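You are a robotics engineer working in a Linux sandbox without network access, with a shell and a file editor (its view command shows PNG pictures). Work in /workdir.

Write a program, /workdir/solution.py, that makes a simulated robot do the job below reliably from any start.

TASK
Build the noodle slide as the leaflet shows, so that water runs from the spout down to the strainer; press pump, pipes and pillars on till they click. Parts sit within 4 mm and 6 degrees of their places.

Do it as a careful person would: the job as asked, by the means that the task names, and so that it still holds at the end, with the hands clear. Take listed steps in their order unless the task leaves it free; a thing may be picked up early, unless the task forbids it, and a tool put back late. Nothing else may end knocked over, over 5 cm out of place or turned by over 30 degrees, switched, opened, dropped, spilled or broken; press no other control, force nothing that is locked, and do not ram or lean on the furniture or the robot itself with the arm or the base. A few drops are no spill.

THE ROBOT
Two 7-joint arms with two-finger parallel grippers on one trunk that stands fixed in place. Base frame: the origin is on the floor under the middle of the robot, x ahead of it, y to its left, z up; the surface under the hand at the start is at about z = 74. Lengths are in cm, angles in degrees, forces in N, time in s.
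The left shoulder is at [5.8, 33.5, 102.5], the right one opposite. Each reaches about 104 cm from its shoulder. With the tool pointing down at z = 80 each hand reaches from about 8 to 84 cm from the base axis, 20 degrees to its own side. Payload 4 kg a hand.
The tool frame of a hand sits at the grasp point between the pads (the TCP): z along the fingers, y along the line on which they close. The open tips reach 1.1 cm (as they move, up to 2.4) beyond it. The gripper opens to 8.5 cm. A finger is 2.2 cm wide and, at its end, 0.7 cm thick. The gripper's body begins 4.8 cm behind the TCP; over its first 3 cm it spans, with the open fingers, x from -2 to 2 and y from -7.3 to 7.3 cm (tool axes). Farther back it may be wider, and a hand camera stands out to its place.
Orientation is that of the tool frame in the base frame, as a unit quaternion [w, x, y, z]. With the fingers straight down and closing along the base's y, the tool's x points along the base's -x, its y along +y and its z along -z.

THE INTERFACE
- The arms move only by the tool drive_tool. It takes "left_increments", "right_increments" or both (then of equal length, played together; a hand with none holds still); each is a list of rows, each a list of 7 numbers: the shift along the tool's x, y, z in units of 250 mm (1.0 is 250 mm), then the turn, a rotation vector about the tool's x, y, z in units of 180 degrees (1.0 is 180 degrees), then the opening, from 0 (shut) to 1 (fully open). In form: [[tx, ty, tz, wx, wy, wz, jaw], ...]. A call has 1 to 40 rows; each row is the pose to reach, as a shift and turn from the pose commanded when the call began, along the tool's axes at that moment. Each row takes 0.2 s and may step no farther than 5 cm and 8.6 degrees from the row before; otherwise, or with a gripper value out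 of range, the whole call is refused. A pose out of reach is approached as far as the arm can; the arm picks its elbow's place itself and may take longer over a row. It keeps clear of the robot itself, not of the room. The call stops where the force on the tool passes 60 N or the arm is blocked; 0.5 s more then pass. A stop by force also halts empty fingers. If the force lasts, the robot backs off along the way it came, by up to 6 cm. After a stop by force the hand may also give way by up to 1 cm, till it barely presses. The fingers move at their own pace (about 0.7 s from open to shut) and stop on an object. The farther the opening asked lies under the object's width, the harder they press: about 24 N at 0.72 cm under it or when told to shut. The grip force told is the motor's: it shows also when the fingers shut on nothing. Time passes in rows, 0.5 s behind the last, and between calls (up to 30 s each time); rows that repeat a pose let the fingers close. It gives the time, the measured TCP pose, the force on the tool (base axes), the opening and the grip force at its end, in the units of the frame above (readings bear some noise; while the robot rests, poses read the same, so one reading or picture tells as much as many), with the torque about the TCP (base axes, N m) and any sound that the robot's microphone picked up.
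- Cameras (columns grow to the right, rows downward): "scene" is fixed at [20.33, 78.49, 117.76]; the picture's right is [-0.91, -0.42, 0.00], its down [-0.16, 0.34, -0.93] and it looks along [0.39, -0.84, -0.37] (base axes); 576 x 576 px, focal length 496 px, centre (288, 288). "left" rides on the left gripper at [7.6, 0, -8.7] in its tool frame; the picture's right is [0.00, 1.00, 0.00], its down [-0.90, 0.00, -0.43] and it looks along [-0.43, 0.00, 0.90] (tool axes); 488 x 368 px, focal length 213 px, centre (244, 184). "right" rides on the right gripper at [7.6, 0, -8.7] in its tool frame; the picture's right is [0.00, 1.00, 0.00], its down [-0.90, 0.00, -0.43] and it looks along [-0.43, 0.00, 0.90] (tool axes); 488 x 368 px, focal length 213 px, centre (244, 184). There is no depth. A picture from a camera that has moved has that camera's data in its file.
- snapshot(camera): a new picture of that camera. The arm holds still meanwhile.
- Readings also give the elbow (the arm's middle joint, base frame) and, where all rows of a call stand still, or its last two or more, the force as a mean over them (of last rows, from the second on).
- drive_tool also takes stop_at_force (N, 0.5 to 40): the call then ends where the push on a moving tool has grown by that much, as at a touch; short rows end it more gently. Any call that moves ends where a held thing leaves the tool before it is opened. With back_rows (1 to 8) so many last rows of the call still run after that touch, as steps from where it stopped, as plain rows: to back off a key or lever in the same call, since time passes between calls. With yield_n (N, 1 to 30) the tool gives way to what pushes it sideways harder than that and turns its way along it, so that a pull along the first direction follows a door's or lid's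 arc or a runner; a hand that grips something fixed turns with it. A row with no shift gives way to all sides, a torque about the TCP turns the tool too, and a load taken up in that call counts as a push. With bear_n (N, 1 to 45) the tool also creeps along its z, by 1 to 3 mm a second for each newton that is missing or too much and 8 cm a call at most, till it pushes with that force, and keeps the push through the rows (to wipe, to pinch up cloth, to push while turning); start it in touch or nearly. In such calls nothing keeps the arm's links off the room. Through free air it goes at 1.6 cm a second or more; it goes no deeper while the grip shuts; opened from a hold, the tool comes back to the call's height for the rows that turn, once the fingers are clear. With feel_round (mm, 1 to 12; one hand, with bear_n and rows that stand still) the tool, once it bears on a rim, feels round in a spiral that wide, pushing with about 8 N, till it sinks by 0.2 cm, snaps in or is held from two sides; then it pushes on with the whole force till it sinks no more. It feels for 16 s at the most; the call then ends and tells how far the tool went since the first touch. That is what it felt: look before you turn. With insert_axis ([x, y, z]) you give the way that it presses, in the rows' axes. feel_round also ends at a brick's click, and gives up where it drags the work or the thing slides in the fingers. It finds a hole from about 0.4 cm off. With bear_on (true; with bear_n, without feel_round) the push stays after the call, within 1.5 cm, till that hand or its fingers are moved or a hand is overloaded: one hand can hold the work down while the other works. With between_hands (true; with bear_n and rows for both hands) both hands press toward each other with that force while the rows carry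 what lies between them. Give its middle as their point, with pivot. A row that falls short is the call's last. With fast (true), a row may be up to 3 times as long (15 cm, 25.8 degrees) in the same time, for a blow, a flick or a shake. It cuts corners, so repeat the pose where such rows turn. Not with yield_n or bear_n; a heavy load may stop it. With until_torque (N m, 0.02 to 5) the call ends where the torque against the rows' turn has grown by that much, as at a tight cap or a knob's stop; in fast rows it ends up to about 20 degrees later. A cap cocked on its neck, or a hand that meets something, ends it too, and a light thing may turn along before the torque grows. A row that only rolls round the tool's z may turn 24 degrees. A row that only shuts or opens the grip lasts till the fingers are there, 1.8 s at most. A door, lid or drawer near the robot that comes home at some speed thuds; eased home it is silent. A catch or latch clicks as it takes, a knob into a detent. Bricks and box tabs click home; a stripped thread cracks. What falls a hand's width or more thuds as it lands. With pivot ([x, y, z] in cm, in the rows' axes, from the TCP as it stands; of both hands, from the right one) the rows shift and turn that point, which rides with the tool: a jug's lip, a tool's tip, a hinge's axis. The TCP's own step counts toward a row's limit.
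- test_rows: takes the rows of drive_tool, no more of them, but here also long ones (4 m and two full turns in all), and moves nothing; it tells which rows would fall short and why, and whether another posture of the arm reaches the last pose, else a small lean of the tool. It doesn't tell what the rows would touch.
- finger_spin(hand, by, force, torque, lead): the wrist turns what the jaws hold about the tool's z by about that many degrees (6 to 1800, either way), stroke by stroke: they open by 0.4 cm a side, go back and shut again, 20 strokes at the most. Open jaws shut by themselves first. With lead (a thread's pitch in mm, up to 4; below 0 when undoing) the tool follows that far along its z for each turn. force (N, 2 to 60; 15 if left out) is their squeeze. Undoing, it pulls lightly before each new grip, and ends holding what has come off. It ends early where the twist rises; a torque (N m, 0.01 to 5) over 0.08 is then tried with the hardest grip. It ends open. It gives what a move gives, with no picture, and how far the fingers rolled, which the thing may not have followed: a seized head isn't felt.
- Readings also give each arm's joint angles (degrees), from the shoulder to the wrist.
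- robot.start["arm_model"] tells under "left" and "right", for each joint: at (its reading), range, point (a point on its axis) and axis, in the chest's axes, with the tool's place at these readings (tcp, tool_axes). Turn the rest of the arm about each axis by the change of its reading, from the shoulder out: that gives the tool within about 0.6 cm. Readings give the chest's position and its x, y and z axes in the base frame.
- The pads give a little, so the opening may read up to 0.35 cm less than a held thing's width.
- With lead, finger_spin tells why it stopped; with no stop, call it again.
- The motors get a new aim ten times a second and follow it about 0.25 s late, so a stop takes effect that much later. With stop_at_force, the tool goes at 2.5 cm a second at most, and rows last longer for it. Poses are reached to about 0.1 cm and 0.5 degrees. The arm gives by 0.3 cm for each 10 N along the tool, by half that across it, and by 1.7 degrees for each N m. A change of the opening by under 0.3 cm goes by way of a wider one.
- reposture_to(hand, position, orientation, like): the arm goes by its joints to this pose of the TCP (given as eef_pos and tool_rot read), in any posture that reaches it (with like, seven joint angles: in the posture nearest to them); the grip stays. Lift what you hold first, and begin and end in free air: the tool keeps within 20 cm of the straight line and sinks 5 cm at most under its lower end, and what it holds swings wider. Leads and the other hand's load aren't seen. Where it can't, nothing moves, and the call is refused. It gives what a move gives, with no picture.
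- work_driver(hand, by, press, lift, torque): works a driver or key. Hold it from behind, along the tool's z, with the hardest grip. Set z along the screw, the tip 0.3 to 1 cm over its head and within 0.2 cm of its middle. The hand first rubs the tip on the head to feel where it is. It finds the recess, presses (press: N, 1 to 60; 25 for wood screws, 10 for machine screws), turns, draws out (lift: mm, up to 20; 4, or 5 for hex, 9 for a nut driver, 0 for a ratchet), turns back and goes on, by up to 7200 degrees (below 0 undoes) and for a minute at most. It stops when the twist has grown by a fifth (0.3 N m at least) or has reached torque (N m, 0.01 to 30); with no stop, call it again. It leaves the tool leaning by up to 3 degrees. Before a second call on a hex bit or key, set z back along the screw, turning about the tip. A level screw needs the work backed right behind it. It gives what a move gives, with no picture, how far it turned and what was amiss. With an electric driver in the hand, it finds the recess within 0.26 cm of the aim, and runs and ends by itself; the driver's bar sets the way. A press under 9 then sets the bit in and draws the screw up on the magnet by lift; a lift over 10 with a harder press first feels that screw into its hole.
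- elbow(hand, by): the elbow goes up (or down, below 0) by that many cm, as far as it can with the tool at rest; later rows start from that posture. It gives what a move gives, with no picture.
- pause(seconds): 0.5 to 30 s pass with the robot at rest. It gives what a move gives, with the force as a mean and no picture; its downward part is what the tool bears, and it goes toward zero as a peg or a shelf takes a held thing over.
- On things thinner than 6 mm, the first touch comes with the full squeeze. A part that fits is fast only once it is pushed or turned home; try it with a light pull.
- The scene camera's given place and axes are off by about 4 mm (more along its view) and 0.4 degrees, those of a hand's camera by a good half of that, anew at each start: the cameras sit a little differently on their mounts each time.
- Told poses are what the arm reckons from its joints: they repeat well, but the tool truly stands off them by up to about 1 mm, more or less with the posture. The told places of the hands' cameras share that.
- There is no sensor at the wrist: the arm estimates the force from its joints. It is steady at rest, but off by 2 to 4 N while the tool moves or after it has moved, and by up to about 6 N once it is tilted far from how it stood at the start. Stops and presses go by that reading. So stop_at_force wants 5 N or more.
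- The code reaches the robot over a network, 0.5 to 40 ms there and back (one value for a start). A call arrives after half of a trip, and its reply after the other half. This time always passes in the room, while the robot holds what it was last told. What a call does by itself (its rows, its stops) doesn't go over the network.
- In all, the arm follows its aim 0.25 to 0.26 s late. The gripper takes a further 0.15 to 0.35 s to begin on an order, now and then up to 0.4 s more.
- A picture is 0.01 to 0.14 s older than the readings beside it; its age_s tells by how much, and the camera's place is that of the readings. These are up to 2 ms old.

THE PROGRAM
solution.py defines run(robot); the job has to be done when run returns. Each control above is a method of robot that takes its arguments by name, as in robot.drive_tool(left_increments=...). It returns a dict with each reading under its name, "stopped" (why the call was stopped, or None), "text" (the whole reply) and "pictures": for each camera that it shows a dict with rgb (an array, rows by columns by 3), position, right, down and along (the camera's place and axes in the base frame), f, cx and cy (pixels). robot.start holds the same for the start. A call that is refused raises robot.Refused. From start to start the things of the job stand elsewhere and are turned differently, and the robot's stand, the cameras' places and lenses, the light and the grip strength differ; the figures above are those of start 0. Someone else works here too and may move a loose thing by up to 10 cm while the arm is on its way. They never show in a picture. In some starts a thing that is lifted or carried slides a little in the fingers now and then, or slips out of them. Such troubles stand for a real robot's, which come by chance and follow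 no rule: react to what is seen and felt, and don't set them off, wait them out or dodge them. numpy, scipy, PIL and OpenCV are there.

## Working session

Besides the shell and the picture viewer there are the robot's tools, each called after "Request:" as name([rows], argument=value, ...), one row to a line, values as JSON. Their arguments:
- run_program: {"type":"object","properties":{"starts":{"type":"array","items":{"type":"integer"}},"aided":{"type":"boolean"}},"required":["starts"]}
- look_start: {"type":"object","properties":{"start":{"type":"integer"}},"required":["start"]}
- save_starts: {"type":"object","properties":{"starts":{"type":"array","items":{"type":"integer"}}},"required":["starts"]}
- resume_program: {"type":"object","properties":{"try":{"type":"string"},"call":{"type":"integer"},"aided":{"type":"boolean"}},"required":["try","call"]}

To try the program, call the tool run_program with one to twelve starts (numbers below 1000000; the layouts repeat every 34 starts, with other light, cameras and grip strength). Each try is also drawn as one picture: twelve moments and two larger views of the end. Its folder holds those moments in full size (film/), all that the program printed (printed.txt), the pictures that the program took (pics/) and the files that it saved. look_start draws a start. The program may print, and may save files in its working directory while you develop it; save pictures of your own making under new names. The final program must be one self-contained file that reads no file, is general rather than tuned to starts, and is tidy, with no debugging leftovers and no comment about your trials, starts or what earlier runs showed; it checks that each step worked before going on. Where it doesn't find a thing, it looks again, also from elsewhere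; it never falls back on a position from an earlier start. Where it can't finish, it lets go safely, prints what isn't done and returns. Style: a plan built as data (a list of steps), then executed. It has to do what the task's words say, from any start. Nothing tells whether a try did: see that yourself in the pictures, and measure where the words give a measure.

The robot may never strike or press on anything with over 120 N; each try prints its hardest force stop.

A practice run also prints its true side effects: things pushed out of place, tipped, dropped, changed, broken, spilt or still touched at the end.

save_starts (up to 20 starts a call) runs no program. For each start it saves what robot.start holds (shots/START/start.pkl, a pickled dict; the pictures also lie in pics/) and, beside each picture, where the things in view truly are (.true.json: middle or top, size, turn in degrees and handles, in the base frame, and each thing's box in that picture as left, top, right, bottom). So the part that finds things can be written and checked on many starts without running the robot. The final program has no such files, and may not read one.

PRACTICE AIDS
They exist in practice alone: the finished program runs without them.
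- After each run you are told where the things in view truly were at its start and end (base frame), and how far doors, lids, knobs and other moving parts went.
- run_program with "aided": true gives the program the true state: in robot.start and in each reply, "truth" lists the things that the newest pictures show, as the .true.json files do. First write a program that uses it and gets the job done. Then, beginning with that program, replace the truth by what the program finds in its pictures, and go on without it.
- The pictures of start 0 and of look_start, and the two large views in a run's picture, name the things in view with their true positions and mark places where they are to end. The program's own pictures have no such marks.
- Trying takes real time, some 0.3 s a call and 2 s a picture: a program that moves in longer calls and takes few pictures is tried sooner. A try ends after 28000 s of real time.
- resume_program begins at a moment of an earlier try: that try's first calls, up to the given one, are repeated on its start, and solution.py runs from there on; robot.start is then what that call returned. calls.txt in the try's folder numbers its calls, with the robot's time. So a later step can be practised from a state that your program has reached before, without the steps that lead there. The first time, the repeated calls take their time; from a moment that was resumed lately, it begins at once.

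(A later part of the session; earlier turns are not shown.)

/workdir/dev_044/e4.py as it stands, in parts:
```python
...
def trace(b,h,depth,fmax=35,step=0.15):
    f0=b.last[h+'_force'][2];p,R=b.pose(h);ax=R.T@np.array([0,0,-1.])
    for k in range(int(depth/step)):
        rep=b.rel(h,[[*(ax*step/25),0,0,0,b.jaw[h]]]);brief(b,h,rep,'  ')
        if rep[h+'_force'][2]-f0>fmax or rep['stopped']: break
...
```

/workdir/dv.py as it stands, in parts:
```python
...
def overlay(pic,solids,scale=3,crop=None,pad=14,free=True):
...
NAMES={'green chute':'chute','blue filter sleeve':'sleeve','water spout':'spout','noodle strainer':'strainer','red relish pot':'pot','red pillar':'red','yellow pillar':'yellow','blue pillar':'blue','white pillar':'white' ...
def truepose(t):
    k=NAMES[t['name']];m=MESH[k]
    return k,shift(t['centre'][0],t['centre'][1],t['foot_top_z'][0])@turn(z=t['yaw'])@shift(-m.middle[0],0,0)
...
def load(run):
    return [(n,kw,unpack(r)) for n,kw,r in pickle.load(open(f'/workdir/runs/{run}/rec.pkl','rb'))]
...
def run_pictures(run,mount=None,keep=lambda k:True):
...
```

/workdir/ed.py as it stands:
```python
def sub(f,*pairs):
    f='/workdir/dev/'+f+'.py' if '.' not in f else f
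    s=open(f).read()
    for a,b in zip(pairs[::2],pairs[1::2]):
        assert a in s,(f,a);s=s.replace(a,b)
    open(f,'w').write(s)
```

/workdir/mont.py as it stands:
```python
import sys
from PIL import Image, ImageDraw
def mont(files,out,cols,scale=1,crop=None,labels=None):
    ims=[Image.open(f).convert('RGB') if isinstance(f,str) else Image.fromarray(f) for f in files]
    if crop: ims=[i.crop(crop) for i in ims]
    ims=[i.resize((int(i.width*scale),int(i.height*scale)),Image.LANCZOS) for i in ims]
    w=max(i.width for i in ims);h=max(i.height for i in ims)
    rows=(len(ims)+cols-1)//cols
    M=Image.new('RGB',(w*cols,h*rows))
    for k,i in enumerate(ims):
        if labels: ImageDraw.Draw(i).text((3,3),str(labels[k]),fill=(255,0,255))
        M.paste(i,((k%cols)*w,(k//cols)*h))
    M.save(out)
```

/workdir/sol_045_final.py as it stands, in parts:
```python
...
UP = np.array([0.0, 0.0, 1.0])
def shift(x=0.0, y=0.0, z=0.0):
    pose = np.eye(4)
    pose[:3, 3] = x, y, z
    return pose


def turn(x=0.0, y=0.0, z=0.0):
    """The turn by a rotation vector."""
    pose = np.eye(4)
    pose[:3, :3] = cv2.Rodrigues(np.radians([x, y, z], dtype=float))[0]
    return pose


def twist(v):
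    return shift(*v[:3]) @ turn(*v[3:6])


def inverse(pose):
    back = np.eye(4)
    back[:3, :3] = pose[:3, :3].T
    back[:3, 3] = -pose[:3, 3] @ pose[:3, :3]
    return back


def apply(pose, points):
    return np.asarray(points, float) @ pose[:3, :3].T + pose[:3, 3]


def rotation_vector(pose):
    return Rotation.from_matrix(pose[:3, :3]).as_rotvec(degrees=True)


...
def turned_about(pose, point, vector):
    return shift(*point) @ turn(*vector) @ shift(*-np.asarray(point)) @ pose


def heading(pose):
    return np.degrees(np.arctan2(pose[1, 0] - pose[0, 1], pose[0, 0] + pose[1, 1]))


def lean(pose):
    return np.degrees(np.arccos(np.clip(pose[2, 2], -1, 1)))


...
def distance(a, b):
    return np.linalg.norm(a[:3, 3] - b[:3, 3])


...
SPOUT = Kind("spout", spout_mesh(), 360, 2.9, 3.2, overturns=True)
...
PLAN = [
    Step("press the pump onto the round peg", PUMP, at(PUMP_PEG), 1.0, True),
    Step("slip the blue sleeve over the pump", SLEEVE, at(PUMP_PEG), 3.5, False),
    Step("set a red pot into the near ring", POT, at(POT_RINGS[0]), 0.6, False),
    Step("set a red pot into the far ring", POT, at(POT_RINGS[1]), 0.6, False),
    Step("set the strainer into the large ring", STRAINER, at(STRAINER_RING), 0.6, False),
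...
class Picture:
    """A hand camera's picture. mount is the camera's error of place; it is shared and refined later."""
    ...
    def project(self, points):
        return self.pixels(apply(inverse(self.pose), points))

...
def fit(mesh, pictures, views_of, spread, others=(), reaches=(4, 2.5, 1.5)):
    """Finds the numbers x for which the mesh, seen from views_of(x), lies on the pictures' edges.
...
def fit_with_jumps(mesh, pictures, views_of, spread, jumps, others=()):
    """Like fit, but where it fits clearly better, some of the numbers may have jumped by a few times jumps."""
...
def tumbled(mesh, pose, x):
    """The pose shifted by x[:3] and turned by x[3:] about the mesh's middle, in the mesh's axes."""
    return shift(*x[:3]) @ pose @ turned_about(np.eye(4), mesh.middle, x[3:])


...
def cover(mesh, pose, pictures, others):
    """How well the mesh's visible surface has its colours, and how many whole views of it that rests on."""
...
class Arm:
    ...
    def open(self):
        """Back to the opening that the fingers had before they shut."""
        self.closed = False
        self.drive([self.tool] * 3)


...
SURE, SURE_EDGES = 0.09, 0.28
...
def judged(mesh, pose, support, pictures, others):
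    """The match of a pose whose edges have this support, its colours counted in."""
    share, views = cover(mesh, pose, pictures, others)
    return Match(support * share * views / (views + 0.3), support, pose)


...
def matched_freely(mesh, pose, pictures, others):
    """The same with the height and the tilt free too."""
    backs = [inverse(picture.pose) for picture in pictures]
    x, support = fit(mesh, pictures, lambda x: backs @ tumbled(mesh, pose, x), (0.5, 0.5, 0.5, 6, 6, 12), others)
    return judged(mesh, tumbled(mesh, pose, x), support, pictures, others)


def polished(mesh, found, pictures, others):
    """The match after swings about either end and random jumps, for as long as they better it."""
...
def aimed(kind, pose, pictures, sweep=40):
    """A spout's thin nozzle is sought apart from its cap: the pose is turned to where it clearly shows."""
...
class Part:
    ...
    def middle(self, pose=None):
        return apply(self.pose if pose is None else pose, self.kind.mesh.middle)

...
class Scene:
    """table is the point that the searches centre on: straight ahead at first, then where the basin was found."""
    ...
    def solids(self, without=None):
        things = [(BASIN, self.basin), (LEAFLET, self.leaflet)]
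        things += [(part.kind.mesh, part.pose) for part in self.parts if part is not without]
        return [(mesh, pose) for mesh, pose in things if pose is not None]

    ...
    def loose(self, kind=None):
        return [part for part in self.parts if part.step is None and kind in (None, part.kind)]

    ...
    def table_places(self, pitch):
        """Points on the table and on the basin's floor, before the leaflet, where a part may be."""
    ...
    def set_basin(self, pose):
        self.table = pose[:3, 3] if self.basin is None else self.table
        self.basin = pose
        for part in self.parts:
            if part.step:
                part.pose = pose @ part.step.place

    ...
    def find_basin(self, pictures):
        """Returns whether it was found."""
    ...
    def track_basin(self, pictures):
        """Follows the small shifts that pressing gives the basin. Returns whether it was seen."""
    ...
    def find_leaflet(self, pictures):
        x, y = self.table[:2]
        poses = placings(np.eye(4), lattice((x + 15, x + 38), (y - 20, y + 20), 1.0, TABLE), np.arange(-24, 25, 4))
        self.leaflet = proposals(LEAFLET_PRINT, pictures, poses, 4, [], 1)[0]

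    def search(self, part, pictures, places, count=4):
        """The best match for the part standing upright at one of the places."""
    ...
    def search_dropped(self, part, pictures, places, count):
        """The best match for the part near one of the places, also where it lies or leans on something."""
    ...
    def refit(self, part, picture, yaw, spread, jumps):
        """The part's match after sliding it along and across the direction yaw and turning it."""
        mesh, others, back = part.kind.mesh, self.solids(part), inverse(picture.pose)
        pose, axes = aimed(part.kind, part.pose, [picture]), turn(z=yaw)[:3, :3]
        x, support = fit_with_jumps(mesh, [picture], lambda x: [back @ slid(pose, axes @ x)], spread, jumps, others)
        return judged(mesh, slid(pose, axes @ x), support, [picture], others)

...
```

View /workdir/v/a.png

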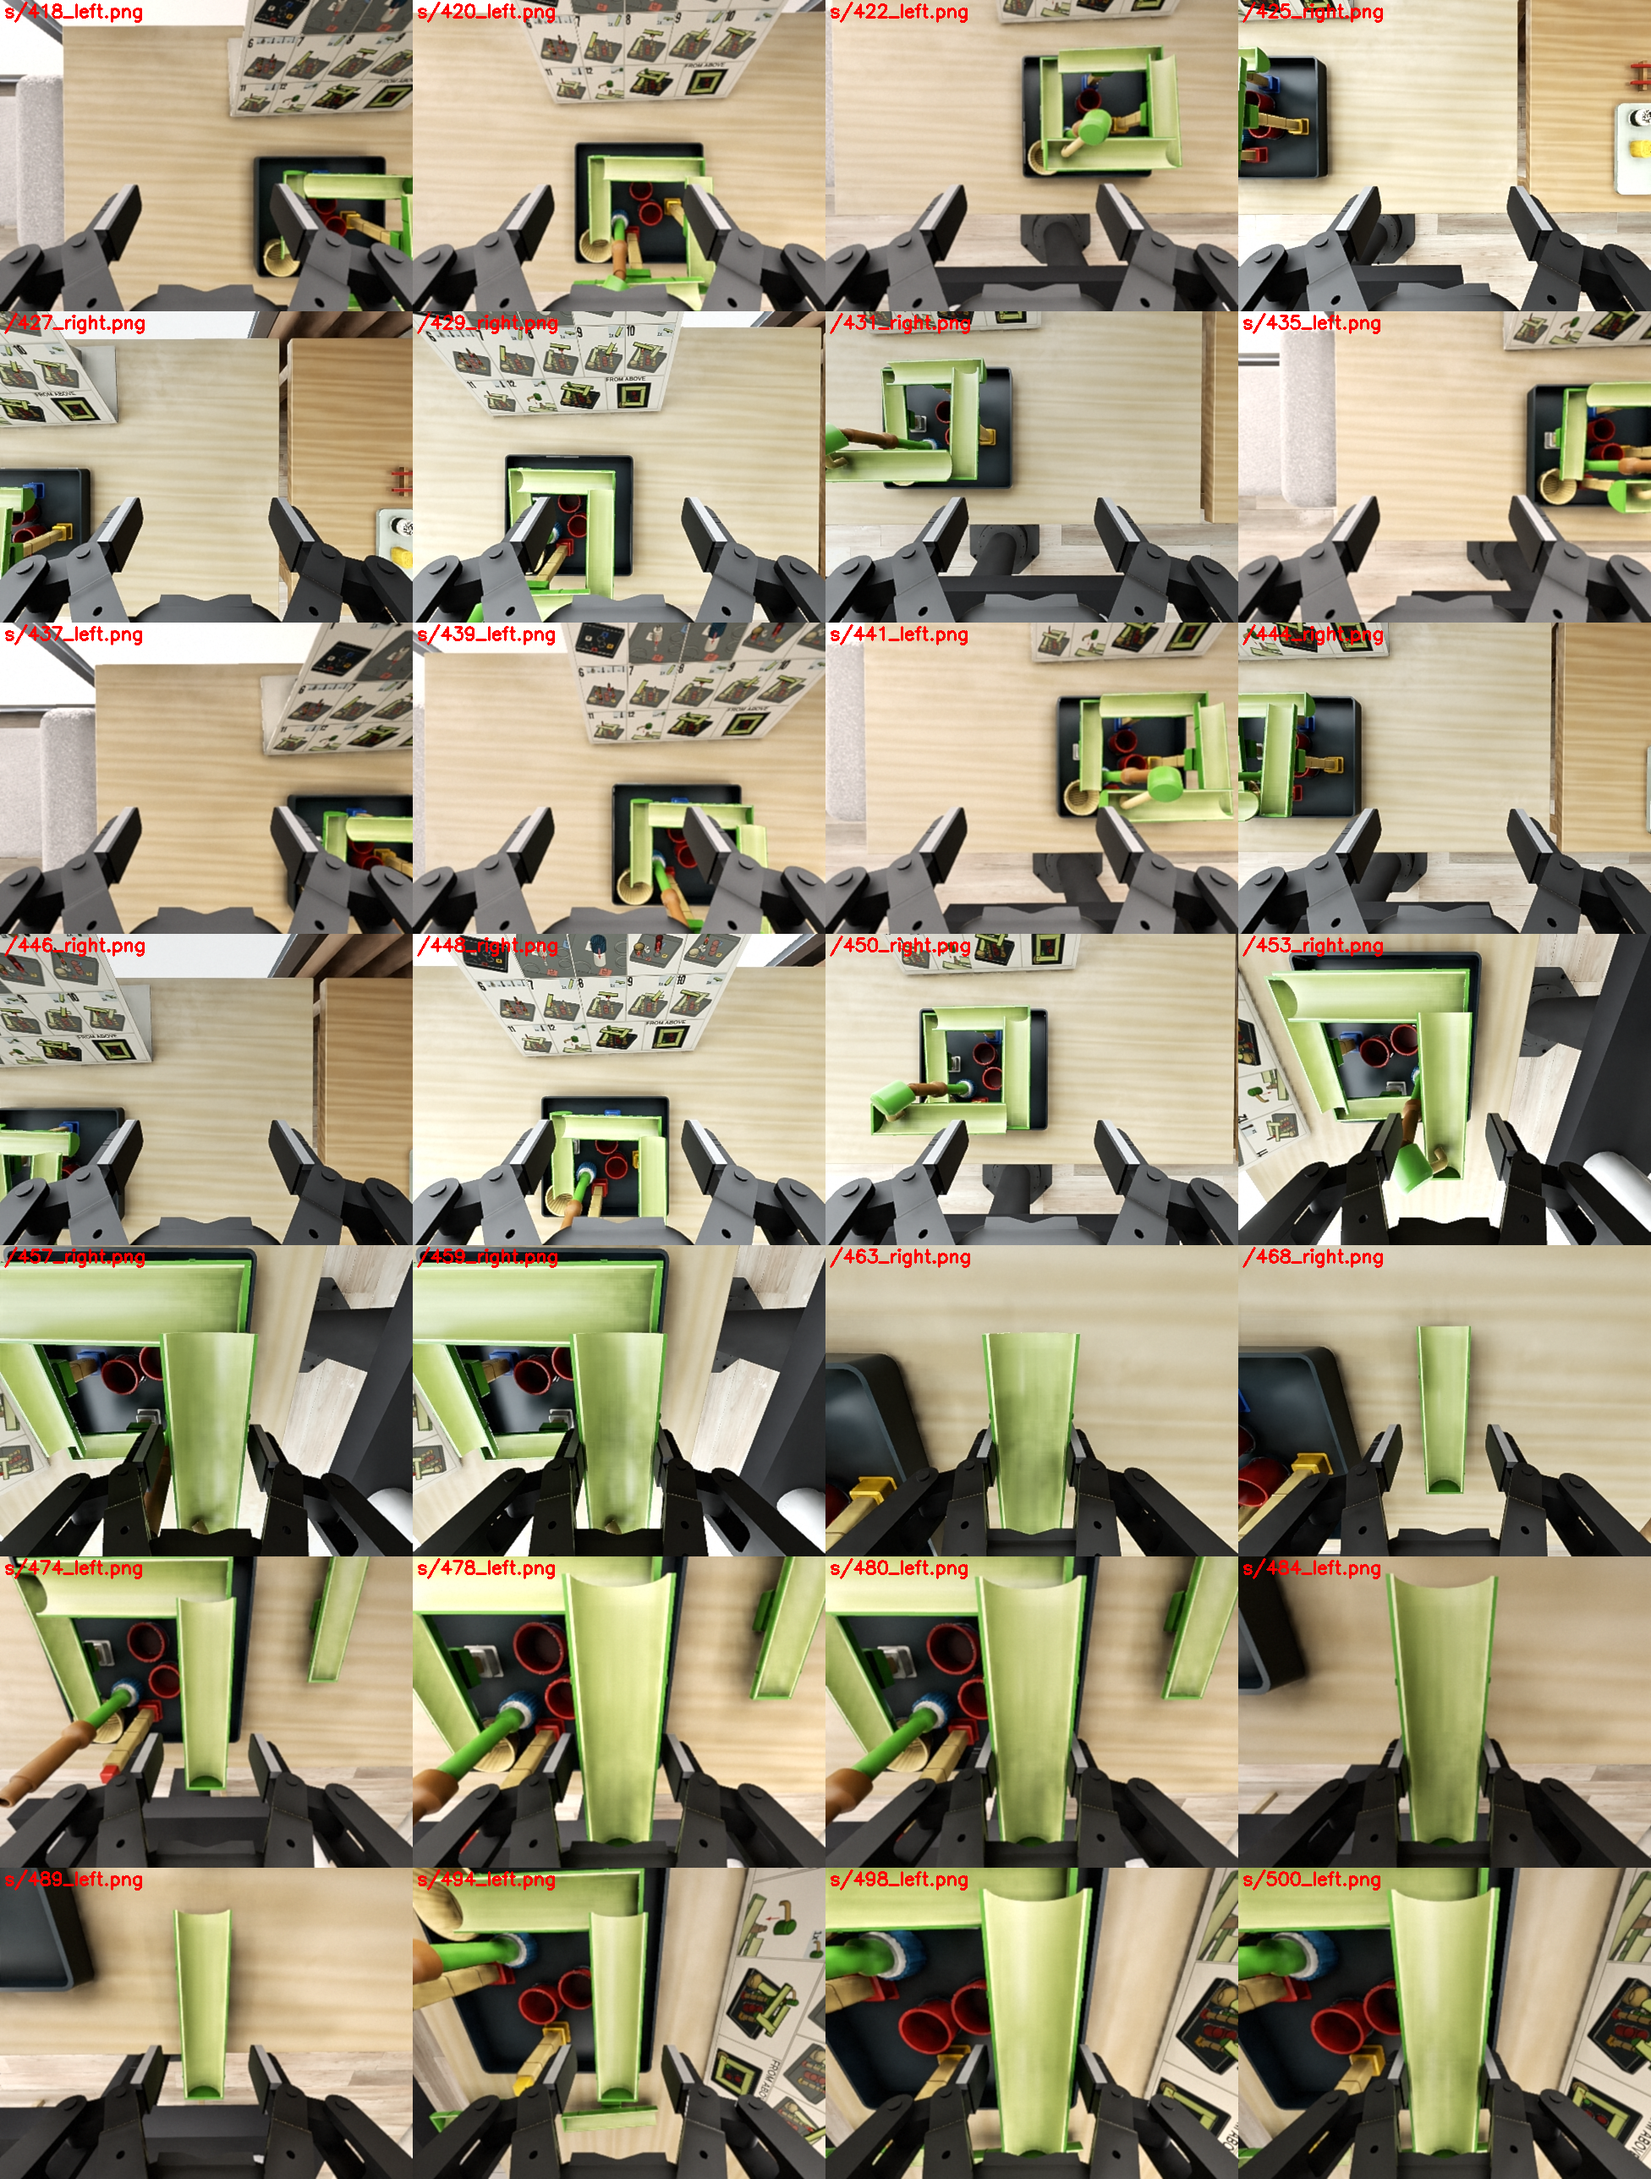

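```bash
cd /workdir; cat > off.py <<'EOF'
# offline access to the pictures of a run without rec.pkl
from dv import *
import os
class Off:
    def __init__(s,run):
        s.dir=f'/workdir/runs/{run}/pics/';s.mount={h:np.zeros(6) for h in('left','right')}
        s.names={int(f.split('_')[0]):f[:-4] for f in sorted(os.listdir(s.dir)) if f.endswith('.png') and not f.startswith('000')}
        s.gains={h:Picture(s.shot('000_'+h),8.5,s.mount[h]).gains for h in s.mount}
    def shot(s,name):
        d=json.load(open(s.dir+name+'.json'));d['rgb']=cv2.imread(s.dir+name+'.png')[...,::-1].copy();return d
    def pic(s,k,w=8.5):
        n=s.names[k];h=n.split('_')[1];p=Picture(s.shot(n),w,s.mount[h],s.gains[h]);p.hand=h;p.k=k;return p
    def calibrate(s):
        ks=sorted(s.names)[:14];P=[s.pic(k) for k in ks];sc=Scene();assert sc.find_basin(P[:8])
        A=[type('A',(),dict(mount=s.mount[h])) for h in('left','right')]
        sc.calibrate(A,P[:8]);sc.find_leaflet(P[:8]);sc.calibrate(A,P);return sc
def seat_all(sc,but=()):
    for st in PLAN:
        if st.kind not in but and st not in but: sc.loose(st.kind)[0].step=st
    sc.set_basin(sc.basin)
def show(v): return f'<{v[:3,3].round(2)} yaw{heading(v):.0f} lean{lean(v):.0f}>'
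EOF
cat > t74.py <<'EOF'
from off import *
o=Off('045_start28');sc=o.calibrate();print(show(sc.basin),o.mount);pickle.dump((o.mount,sc.basin,sc.leaflet),open('m28.pkl','wb'))
seat_all(sc,[SPOUT]);sp=sc.loose()[0]
p=o.pic(392,3.2);sp.pose=shift(37.6,23.1,74)@turn(z=-72)@shift(-SPOUT.mesh.middle[0])
f=sc.refit(sp,p,0,(.3,.3,4),(.3,.3,0));print('392',f.quality,f.edges,show(f.pose));hold=inverse(p.tool)@f.pose;print(show(hold),rotation_vector(hold))
ims=[overlay(p,[(SPOUT.mesh,f.pose)],3,(170,130,320,360))]
for k in (396,404):
    p=o.pic(k,3.2);view=inverse(p.pose)@p.tool
    h=inverse(p.tool)@aimed(SPOUT,p.tool@hold,[p])
    x,su=fit_with_jumps(SPOUT.mesh,[p],lambda x:[view@twist(x)@h],(0.08,0.03,0.04,0.2,0.5,2),(0.35,0,0.35,0,4,0))
    hold=twist(x)@h;print(k,x.round(2),su,judged(SPOUT.mesh,p.tool@hold,su,[p],[]).quality,show(p.tool@hold));ims.append(overlay(p,[(SPOUT.mesh,p.tool@hold)],3,(170,130,320,360)))
    res=[]
    for a in range(-70,71,10):
      for dx,dz in itertools.product((-1,-.5,0,.5,1),(0,.5,1,1.5)):
        h0=shift(dx,0,dz)@turned_about(inverse(o.pic(392,3.2).tool)@f.pose if 'H' not in globals() else H,(0,0,1.4),(0,a,0));H=inverse(o.pic(392,3.2).tool)@f.pose if 'H' not in globals() else H
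        x,su=fit(SPOUT.mesh,[p],lambda x:[view@twist(x)@h0],(0.3,0.03,0.3,0.2,5,2));m=judged(SPOUT.mesh,p.tool@twist(x)@h0,su,[p],[]);res.append((m.quality,su,a,dx,dz,twist(x)@h0))
    res.sort(key=lambda r:-r[0])
    for r in res[:6]: print('   ',np.round(r[:5],2),(r[5]@inverse(H))[:3,3].round(2),rotation_vector(r[5]@inverse(H)).round(0))
    ims.append(overlay(p,[(SPOUT.mesh,p.tool@res[0][5])],3,(170,130,320,360)))
cv2.imwrite('v/a.png',np.hstack(ims)[...,::-1])
EOF
time python t74.py
```

```text
<[56.52  2.08 74.  ] yaw-0 lean0> {'left': array([-0.08322309, -0.00133687,  0.45187936, -0.10624108,  0.12636918,
        0.3487196 ]), 'right': array([-0.04574221, -0.16209779,  0.17046445,  0.01737743,  0.1238822 ,
       -0.09051882])}
392 0.39596893238175807 0.5876051212980871 <[36.92 25.42 74.  ] yaw-72 lean0>
<[-0.08 -0.04  2.91] yaw-42 lean180> [-1.35214679e-01  1.79770382e+02 -1.36563257e-01]
396 [-0.04 -0.01  0.83 -0.01  8.41  0.96] 0.27654832837781745 0.08469615062825843 <[52.3   6.42 98.05] yaw134 lean8>
    [ 0.44  0.61 40.    0.    1.5 ] [-0.89 -0.02  1.59] [-0. 36.  1.]
    [ 0.35  0.47 50.    0.    1.5 ] [-1.16  0.    2.22] [-0. 47.  0.]
    [ 0.32  0.5  50.    0.5   1.  ] [-1.01 -0.01  1.87] [-1. 41.  1.]
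    [ 0.31  0.44 40.    0.5   0.5 ] [-0.56 -0.    0.9 ] [-0. 39.  1.]
    [ 0.31  0.42 50.    0.5   0.5 ] [-0.5   0.01  0.82] [-0. 49.  0.]
    [ 0.29  0.44 30.    0.    1.5 ] [-0.88  0.01  1.66] [ 0. 31. -0.]
404 [ 0.02  0.    0.01 -0.01  0.01  1.01] 0.1991557510361659 0.0911983628256983 <[52.14  6.56 98.92] yaw134 lean0>
    [ 0.54  0.72 40.    0.    1.  ] [-0.9  -0.01  1.59] [-0. 36.  0.]
    [ 0.52  0.69 40.    0.5   1.  ] [-0.88 -0.    1.57] [-0. 36.  0.]
    [ 0.52  0.69 30.    0.    1.  ] [-0.89 -0.01  1.57] [-0. 36.  1.]
    [ 0.5   0.67 40.    0.    1.5 ] [-0.92 -0.01  1.62] [-0. 36.  1.]
    [ 0.5   0.66 30.   -0.5   1.5 ] [-0.93 -0.01  1.63] [-0. 36.  1.]
    [ 0.36  0.5  30.    0.    1.5 ] [-0.88  0.01  1.69] [-0. 30.  0.]
real	0m7.579s
user	0m8.851s
sys	0m0.212s
```

View /workdir/v/a.png

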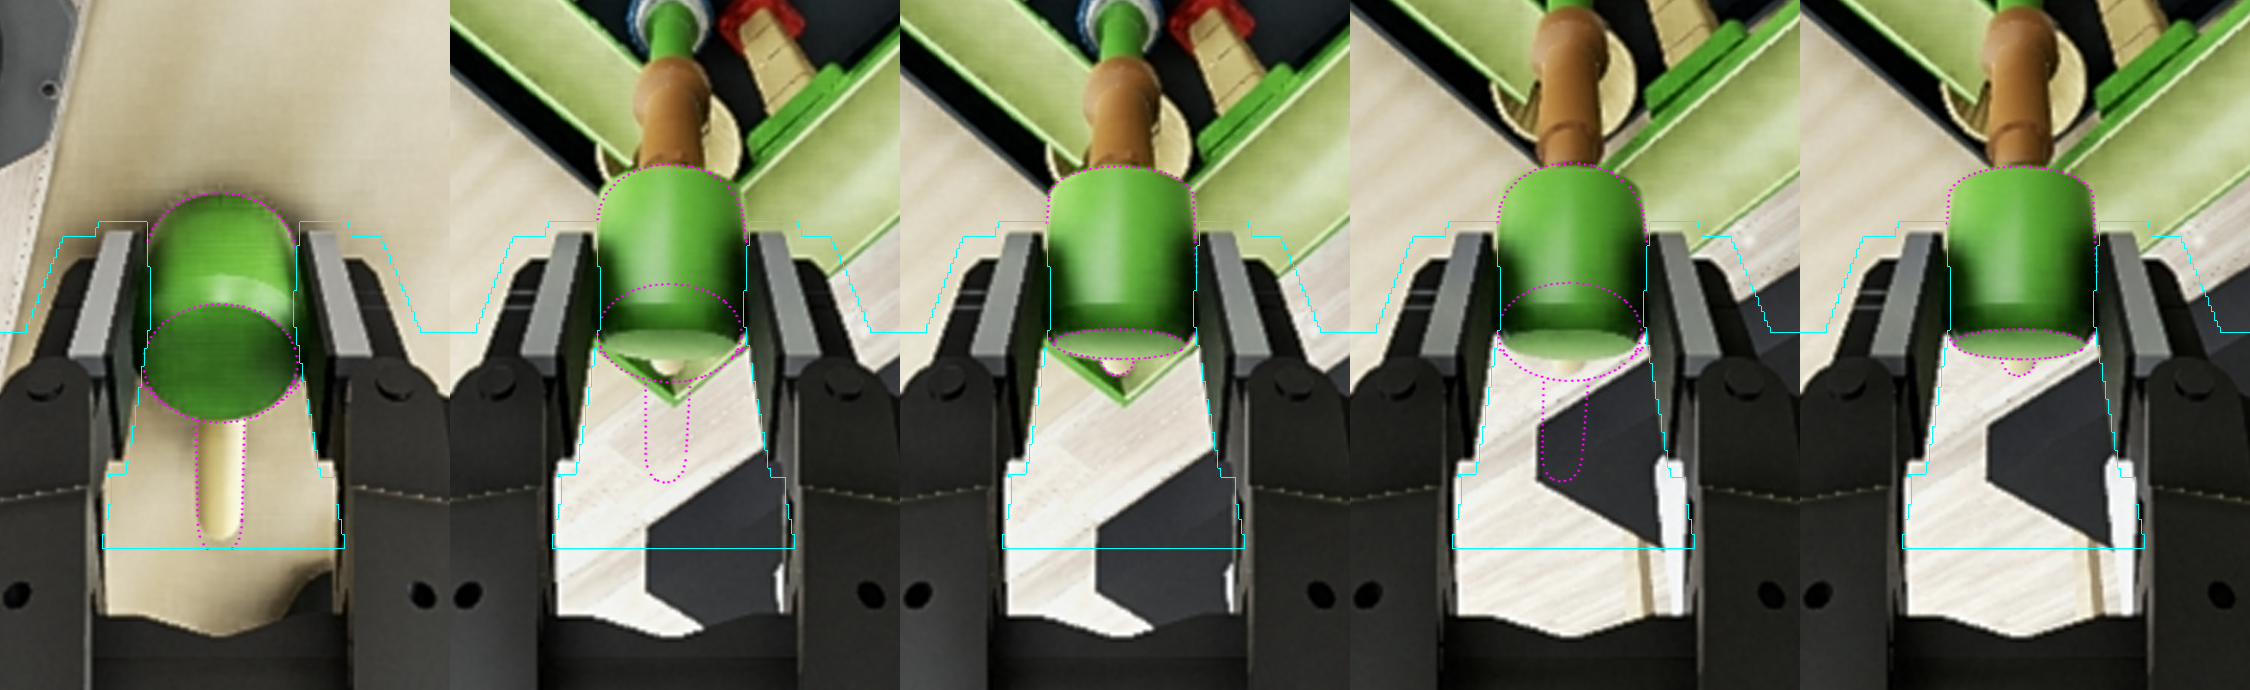

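```bash
cd /workdir; cat > t75.py <<'EOF'
from off import *
o=Off('045_start28');m,basin,leaf=pickle.load(open('m28.pkl','rb'))
for h in m:o.mount[h][:]=m[h]
sc=Scene();sc.set_basin(basin);sc.leaflet=leaf;seat_all(sc,[SPOUT]);sp=sc.loose()[0];sp.dropped=True
ks=[k for k in sorted(o.names) if k>=416];lo,hi=int(sys.argv[1]),int(sys.argv[2]);ims=[]
for P in ([o.pic(k) for k in ks[8*i:8*i+8]] for i in range(lo,hi)):
    sp.pose=None;sc.track_basin(P);places=sc.table_places(1.0);t=time.time()
    a=sc.search(sp,P,places,12);b=sc.search_dropped(sp,P,places,12);print(P[0].k,'up',round(a.quality,3),round(a.edges,2),show(a.pose),'drop',round(b.quality,3),round(b.edges,2),show(b.pose),time.time()-t,flush=True)
    t=time.time();seat=sc.basin@PLAN[-1].place;others=sc.solids(sp)
    c=polished(SPOUT.mesh,matched_freely(SPOUT.mesh,seat,P,others),P,others);print('  seat polished',round(c.quality,3),show(c.pose),time.time()-t)
    t=time.time();rng=np.random.default_rng(0)
    R=sorted((matched_freely(SPOUT.mesh,tumbled(SPOUT.mesh,shift(z=.7)@seat,x),P,others) for x in rng.normal(0,(.8,.8,.6,20,20,20),(40,6))),key=lambda m:-m.quality)
    print('  rough',[round(r.quality,2) for r in R[:6]],time.time()-t)
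    c=polished(SPOUT.mesh,R[0],P,others);print('  polished',round(c.quality,3),round(c.edges,2),show(c.pose),time.time()-t)
    for q in (b,c):
        row=[]
        for p in P:
            if cover(SPOUT.mesh,q.pose,[p],others)[1]>.25:
                u=p.project(apply(q.pose,SPOUT.mesh.middle)).astype(int);x0,y0=np.clip(u-50,0,(388,268));row.append(overlay(p,[(SPOUT.mesh,q.pose)]+others,3,(x0,y0,x0+100,y0+100)))
        ims.append(np.hstack((row+[np.zeros((300,300,3),np.uint8)]*5)[:5]))
cv2.imwrite(f'v/a{lo}.png',np.vstack(ims)[...,::-1])
EOF
(python t75.py 0 1 > o1.txt 2>&1 & python t75.py 1 2 > o2.txt 2>&1; wait); cat o1.txt o2.txt; python -c "
import cv2,numpy as np
cv2.imwrite('v/a.png',np.vstack([cv2.imread('v/a0.png'),cv2.imread('v/a1.png')]))"
```

```text
416 up 0.072 0.22 <[52.49 11.74 74.6 ] yaw145 lean0> drop 0.114 0.39 <[52.68 -6.43 86.62] yaw3 lean81> 74.94037771224976
  seat polished 0.366 <[51.95  6.64 96.71] yaw136 lean47> 6.249038457870483
  rough [np.float64(0.11), np.float64(0.09), np.float64(0.08), np.float64(0.07), np.float64(0.07), np.float64(0.06)] 2.6622564792633057
  polished 0.371 0.47 <[52.02  6.72 96.72] yaw138 lean48> 8.918495893478394
435 up 0.111 0.22 <[47.33  6.63 74.6 ] yaw136 lean0> drop 0.073 0.33 <[49.61  9.28 75.8 ] yaw131 lean83> 63.89653420448303
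  seat polished 0.368 <[51.9   6.66 96.5 ] yaw136 lean47> 5.4029388427734375
  rough [np.float64(0.1), np.float64(0.06), np.float64(0.05), np.float64(0.05), np.float64(0.04), np.float64(0.04)] 2.069610595703125
  polished 0.165 0.28 <[51.6   7.67 95.96] yaw116 lean27> 5.491099834442139
```

View /workdir/v/a.png

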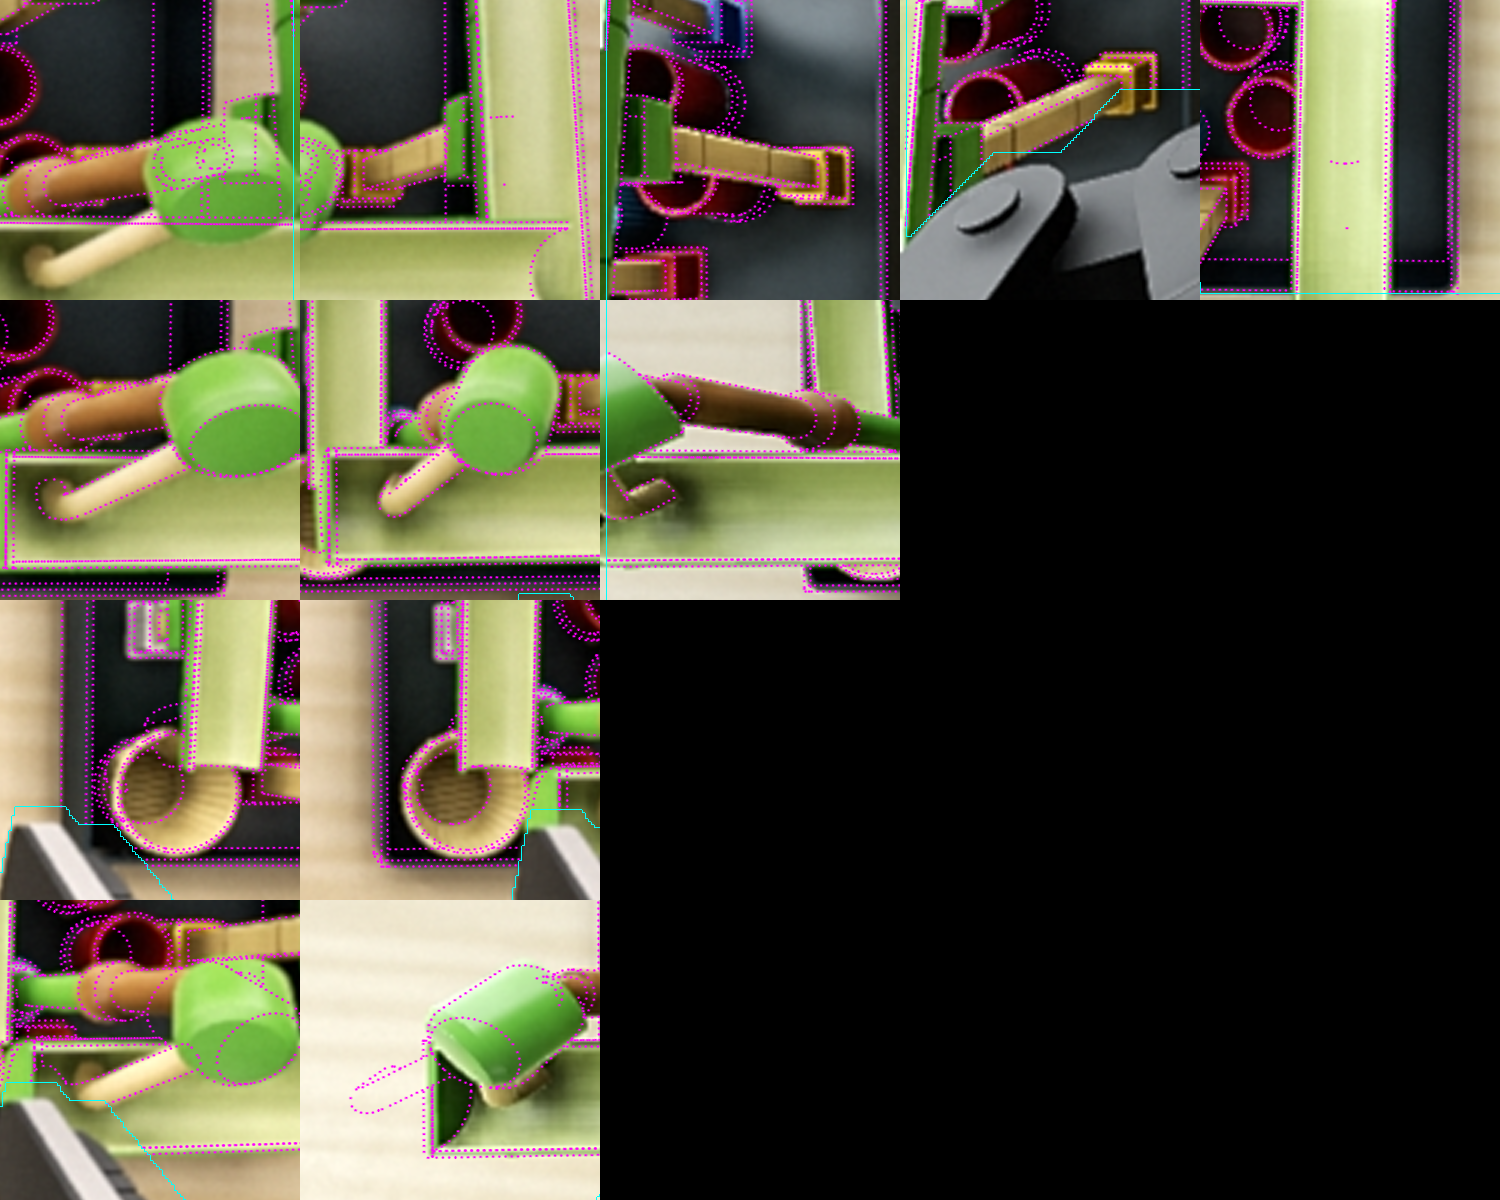

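```bash
cd /workdir; cat mkt.sh dev/e7.py dev/e6.py; grep -h check_hold runs/044_start150/trace.txt | head -5; grep -n "pick ->" runs/044_start150/trace.txt | head -3; ls runs | grep -E "^0(2[2-9]|3|4)" | cut -c1-3 | uniq -c | tr '\n' ' '
```

```text
#!/bin/bash
# small test program: library + the given body
cd /workdir; cat dev/p1_shapes.py dev/p2_kit.py dev/p3_sight.py dev/p5_arm.py > solution.py
cat >> solution.py <<'F'

np.set_printoptions(precision=2, suppress=True, linewidth=200)
def mkarm(robot,name,opening,closed):
    a=Arm.__new__(Arm);a.robot=robot;a.name=name;a.side=1 if name=='left' else -1;a.shoulder=np.array([5.8,33.5*a.side,102.5]);a.opening=opening;a.closed=closed;a.heard='';a.held=None
    a.note(robot.pause(seconds=0.5));return a
def see(a,word,tag=''):
    r=a.robot.snapshot(camera='scene') if tag.startswith('S') else a.robot.snapshot(camera=a.name)
    for t in r.get('truth') or []:
        if word in t['name'] and np.linalg.norm(np.subtract(t['centre'][:2],a.tool[:2,3]))<12: print(tag,t['centre'],t['yaw'],t['tilt'],t['foot_top_z'],'tool',a.tool[:3,3],a.width)
F
cat $1 >> solution.py
def run(robot):
    a=mkarm(robot,'left',5.45,True)
    a.open();see(a,'chute','opened')
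    way=-unit(a.tool[:3,2]*(1,1,0));T=a.tool
    for k in range(1,6):
        a.move([shift(*way*k*.9+(0,0,.1))@T]);see(a,'chute','back')
    a.move([a.tool@shift(z=-5)]);see(a,'chute','end')

def run(robot):
    L,R=Arm(robot,'left'),Arm(robot,'right')
    R.opening=5.5
    T=shift(45,-2,104)@turn(z=90)@DOWN
    L.move(L.swing(L.tool,shift(45,40,108)@turn(z=180)@DOWN))
    R.move(R.swing(R.tool,shift(45,-2,104)@turn(z=270)@DOWN))
    for gap in (30,22):
        P=camera_pose(np.array([45,-2,104.]),-90,80,gap);print(P,L.posture(P))
        try: L.move(L.swing(L.tool,P))
        except Setback as e: print(e)
        L.look()
    print(R.tool,R.width)
[58]     check_hold -> ([-0.01 -0.    0.01 -0.04 -2.23  0.05] 0.52)
[78]     check_hold -> ([-0.07 -0.01  0.01  0.01  0.56  0.04] 0.46)
[98]     check_hold -> ([-0.02  0.    0.01 -0.16 -0.16 -0.03] 0.62)
[117]     check_hold -> ([-0.02  0.01  0.03 -0.03  0.09  0.01] 0.52)
[136]     check_hold -> ([-0.02  0.01  0.01 -0.08 -0.23  0.18] 0.48)
8:[54]     pick ->  w3.59 hold <[-0.06 -0.02  0.07] yaw-0.2 lean0.3> 15s
19:[74]     pick ->  w4.31 hold <[ 0.03  0.02 -0.06] yaw0.1 lean0.2> 23s
31:[94]     pick ->  w4.88 hold <[ 0.06 -0.02 -0.  ] yaw-0.4 lean0.4> 16s
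     10 022       8 023       1 029       6 030       6 031       5 032      12 033       4 034       1 035       1 036       6 037       1 038       1 039       8 040       1 041       1 042       6 043      12 044      10 045 
```

```bash
cd /workdir; cat > e.py <<'EOF'
from ed import sub
sub('p6_scene',
'''def standings(kind, places):''','''def matched_in_hand(kind, pose, picture):
    """The match of a held part, which may have slid along the pads or swung round between them."""
    mesh, tool = kind.mesh, picture.tool
    view, hold = inverse(picture.pose) @ tool, inverse(tool) @ pose

    def fitted(method, start, *limits):
        x, support = method(mesh, [picture], lambda x: [view @ twist(x) @ start], *limits)
        return judged(mesh, tool @ twist(x) @ start, support, [picture], [])

    near = fitted(fit_with_jumps, inverse(tool) @ aimed(kind, pose, [picture]),
                  (0.08, 0.03, 0.04, 0.2, 0.5, 2 if kind is SPOUT else 0.5), (0.35, 0, 0.35, 0, 4, 0))
    swings = [shift(x, 0, z) @ turned_about(hold, 1.4 * UP, (0, angle, 0))
              for x, z, angle in itertools.product((-0.6, 0, 0.6), (0, 0.7, 1.4), range(-72, 73, 12))]
    swung = best([fitted(fit, swing, (0.3, 0.03, 0.3, 0.2, 5, 2)) for swing in swings])
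    return swung if swung.quality > 1.3 * near.quality + SURE else near


def standings(kind, places):''')
EOF
python e.py; cat > t76.py <<'EOF'
# holds in recorded runs: false alarms of the wide search, and recovery from a wrong belief
from dv import *
import re,collections
rng=np.random.default_rng(1);B=best;last=[]
def best(m):
    r=B(m);last.append(r);return r
for run in sys.argv[1:]:
    tr=open(f'runs/{run}/trace.txt').read();calls=[int(c) for c in re.findall(r'\[(\d+)\]\s+check_hold',tr)]
    P,_=run_pictures(run,keep=lambda k:k in calls)
    for p in P:
        c=[(np.linalg.norm(t['centre']-p.tool[:3,3]),t) for t in p.truth if t['name'] in NAMES]
        if not c: continue
        d,t=min(c,key=lambda v:v[0])
        if d>8 or t['tilt']>2: continue
        k,pose=truepose(t);kind=KIND[k];t0=time.time()
        m=matched_in_hand(kind,pose,p);sw=last[-1];dt=time.time()-t0
        a=rng.uniform(20,60)*rng.choice((-1,1));dz=rng.uniform(0,1.3)
        wrong=p.tool@turned_about(shift(z=-dz)@inverse(p.tool)@pose,(0,0,1.4),(0,a,0))
        w=matched_in_hand(kind,wrong,p)
        print(run,p.call,k,f'q{m.quality:.2f} e{m.edges:.2f} d{distance(m.pose,pose):.2f} a{lean(m.pose):.0f} | swung {sw.quality:.2f} a{lean(sw.pose):.0f} d{distance(sw.pose,pose):.2f}','ALARM' if m is sw else '',f'| from {a:.0f}: q{w.quality:.2f} e{w.edges:.2f} d{distance(w.pose,pose):.2f} a{lean(w.pose):.0f}','MISS' if distance(w.pose,pose)>.5 or lean(w.pose)>6 else '',f'{dt:.1f}s',flush=True)
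EOF
(python t76.py 044_start15{0,1,2,3,4,5} > o1.txt 2>&1 & python t76.py 044_start17{0,1,2,3,4,5} > o2.txt 2>&1; wait); cat o1.txt o2.txt > o3.txt; wc -l o3.txt; head -17 o3.txt; echo; grep -E "ALARM|MISS" o3.txt
```

```text
10 o3.txt
Traceback (most recent call last):
  File "/workdir/t76.py", line 16, in <module>
    m=matched_in_hand(kind,pose,p);sw=last[-1];dt=time.time()-t0
                                      ~~~~^^^^
IndexError: list index out of range
Traceback (most recent call last):
  File "/workdir/t76.py", line 16, in <module>
    m=matched_in_hand(kind,pose,p);sw=last[-1];dt=time.time()-t0
                                      ~~~~^^^^
IndexError: list index out of range
```

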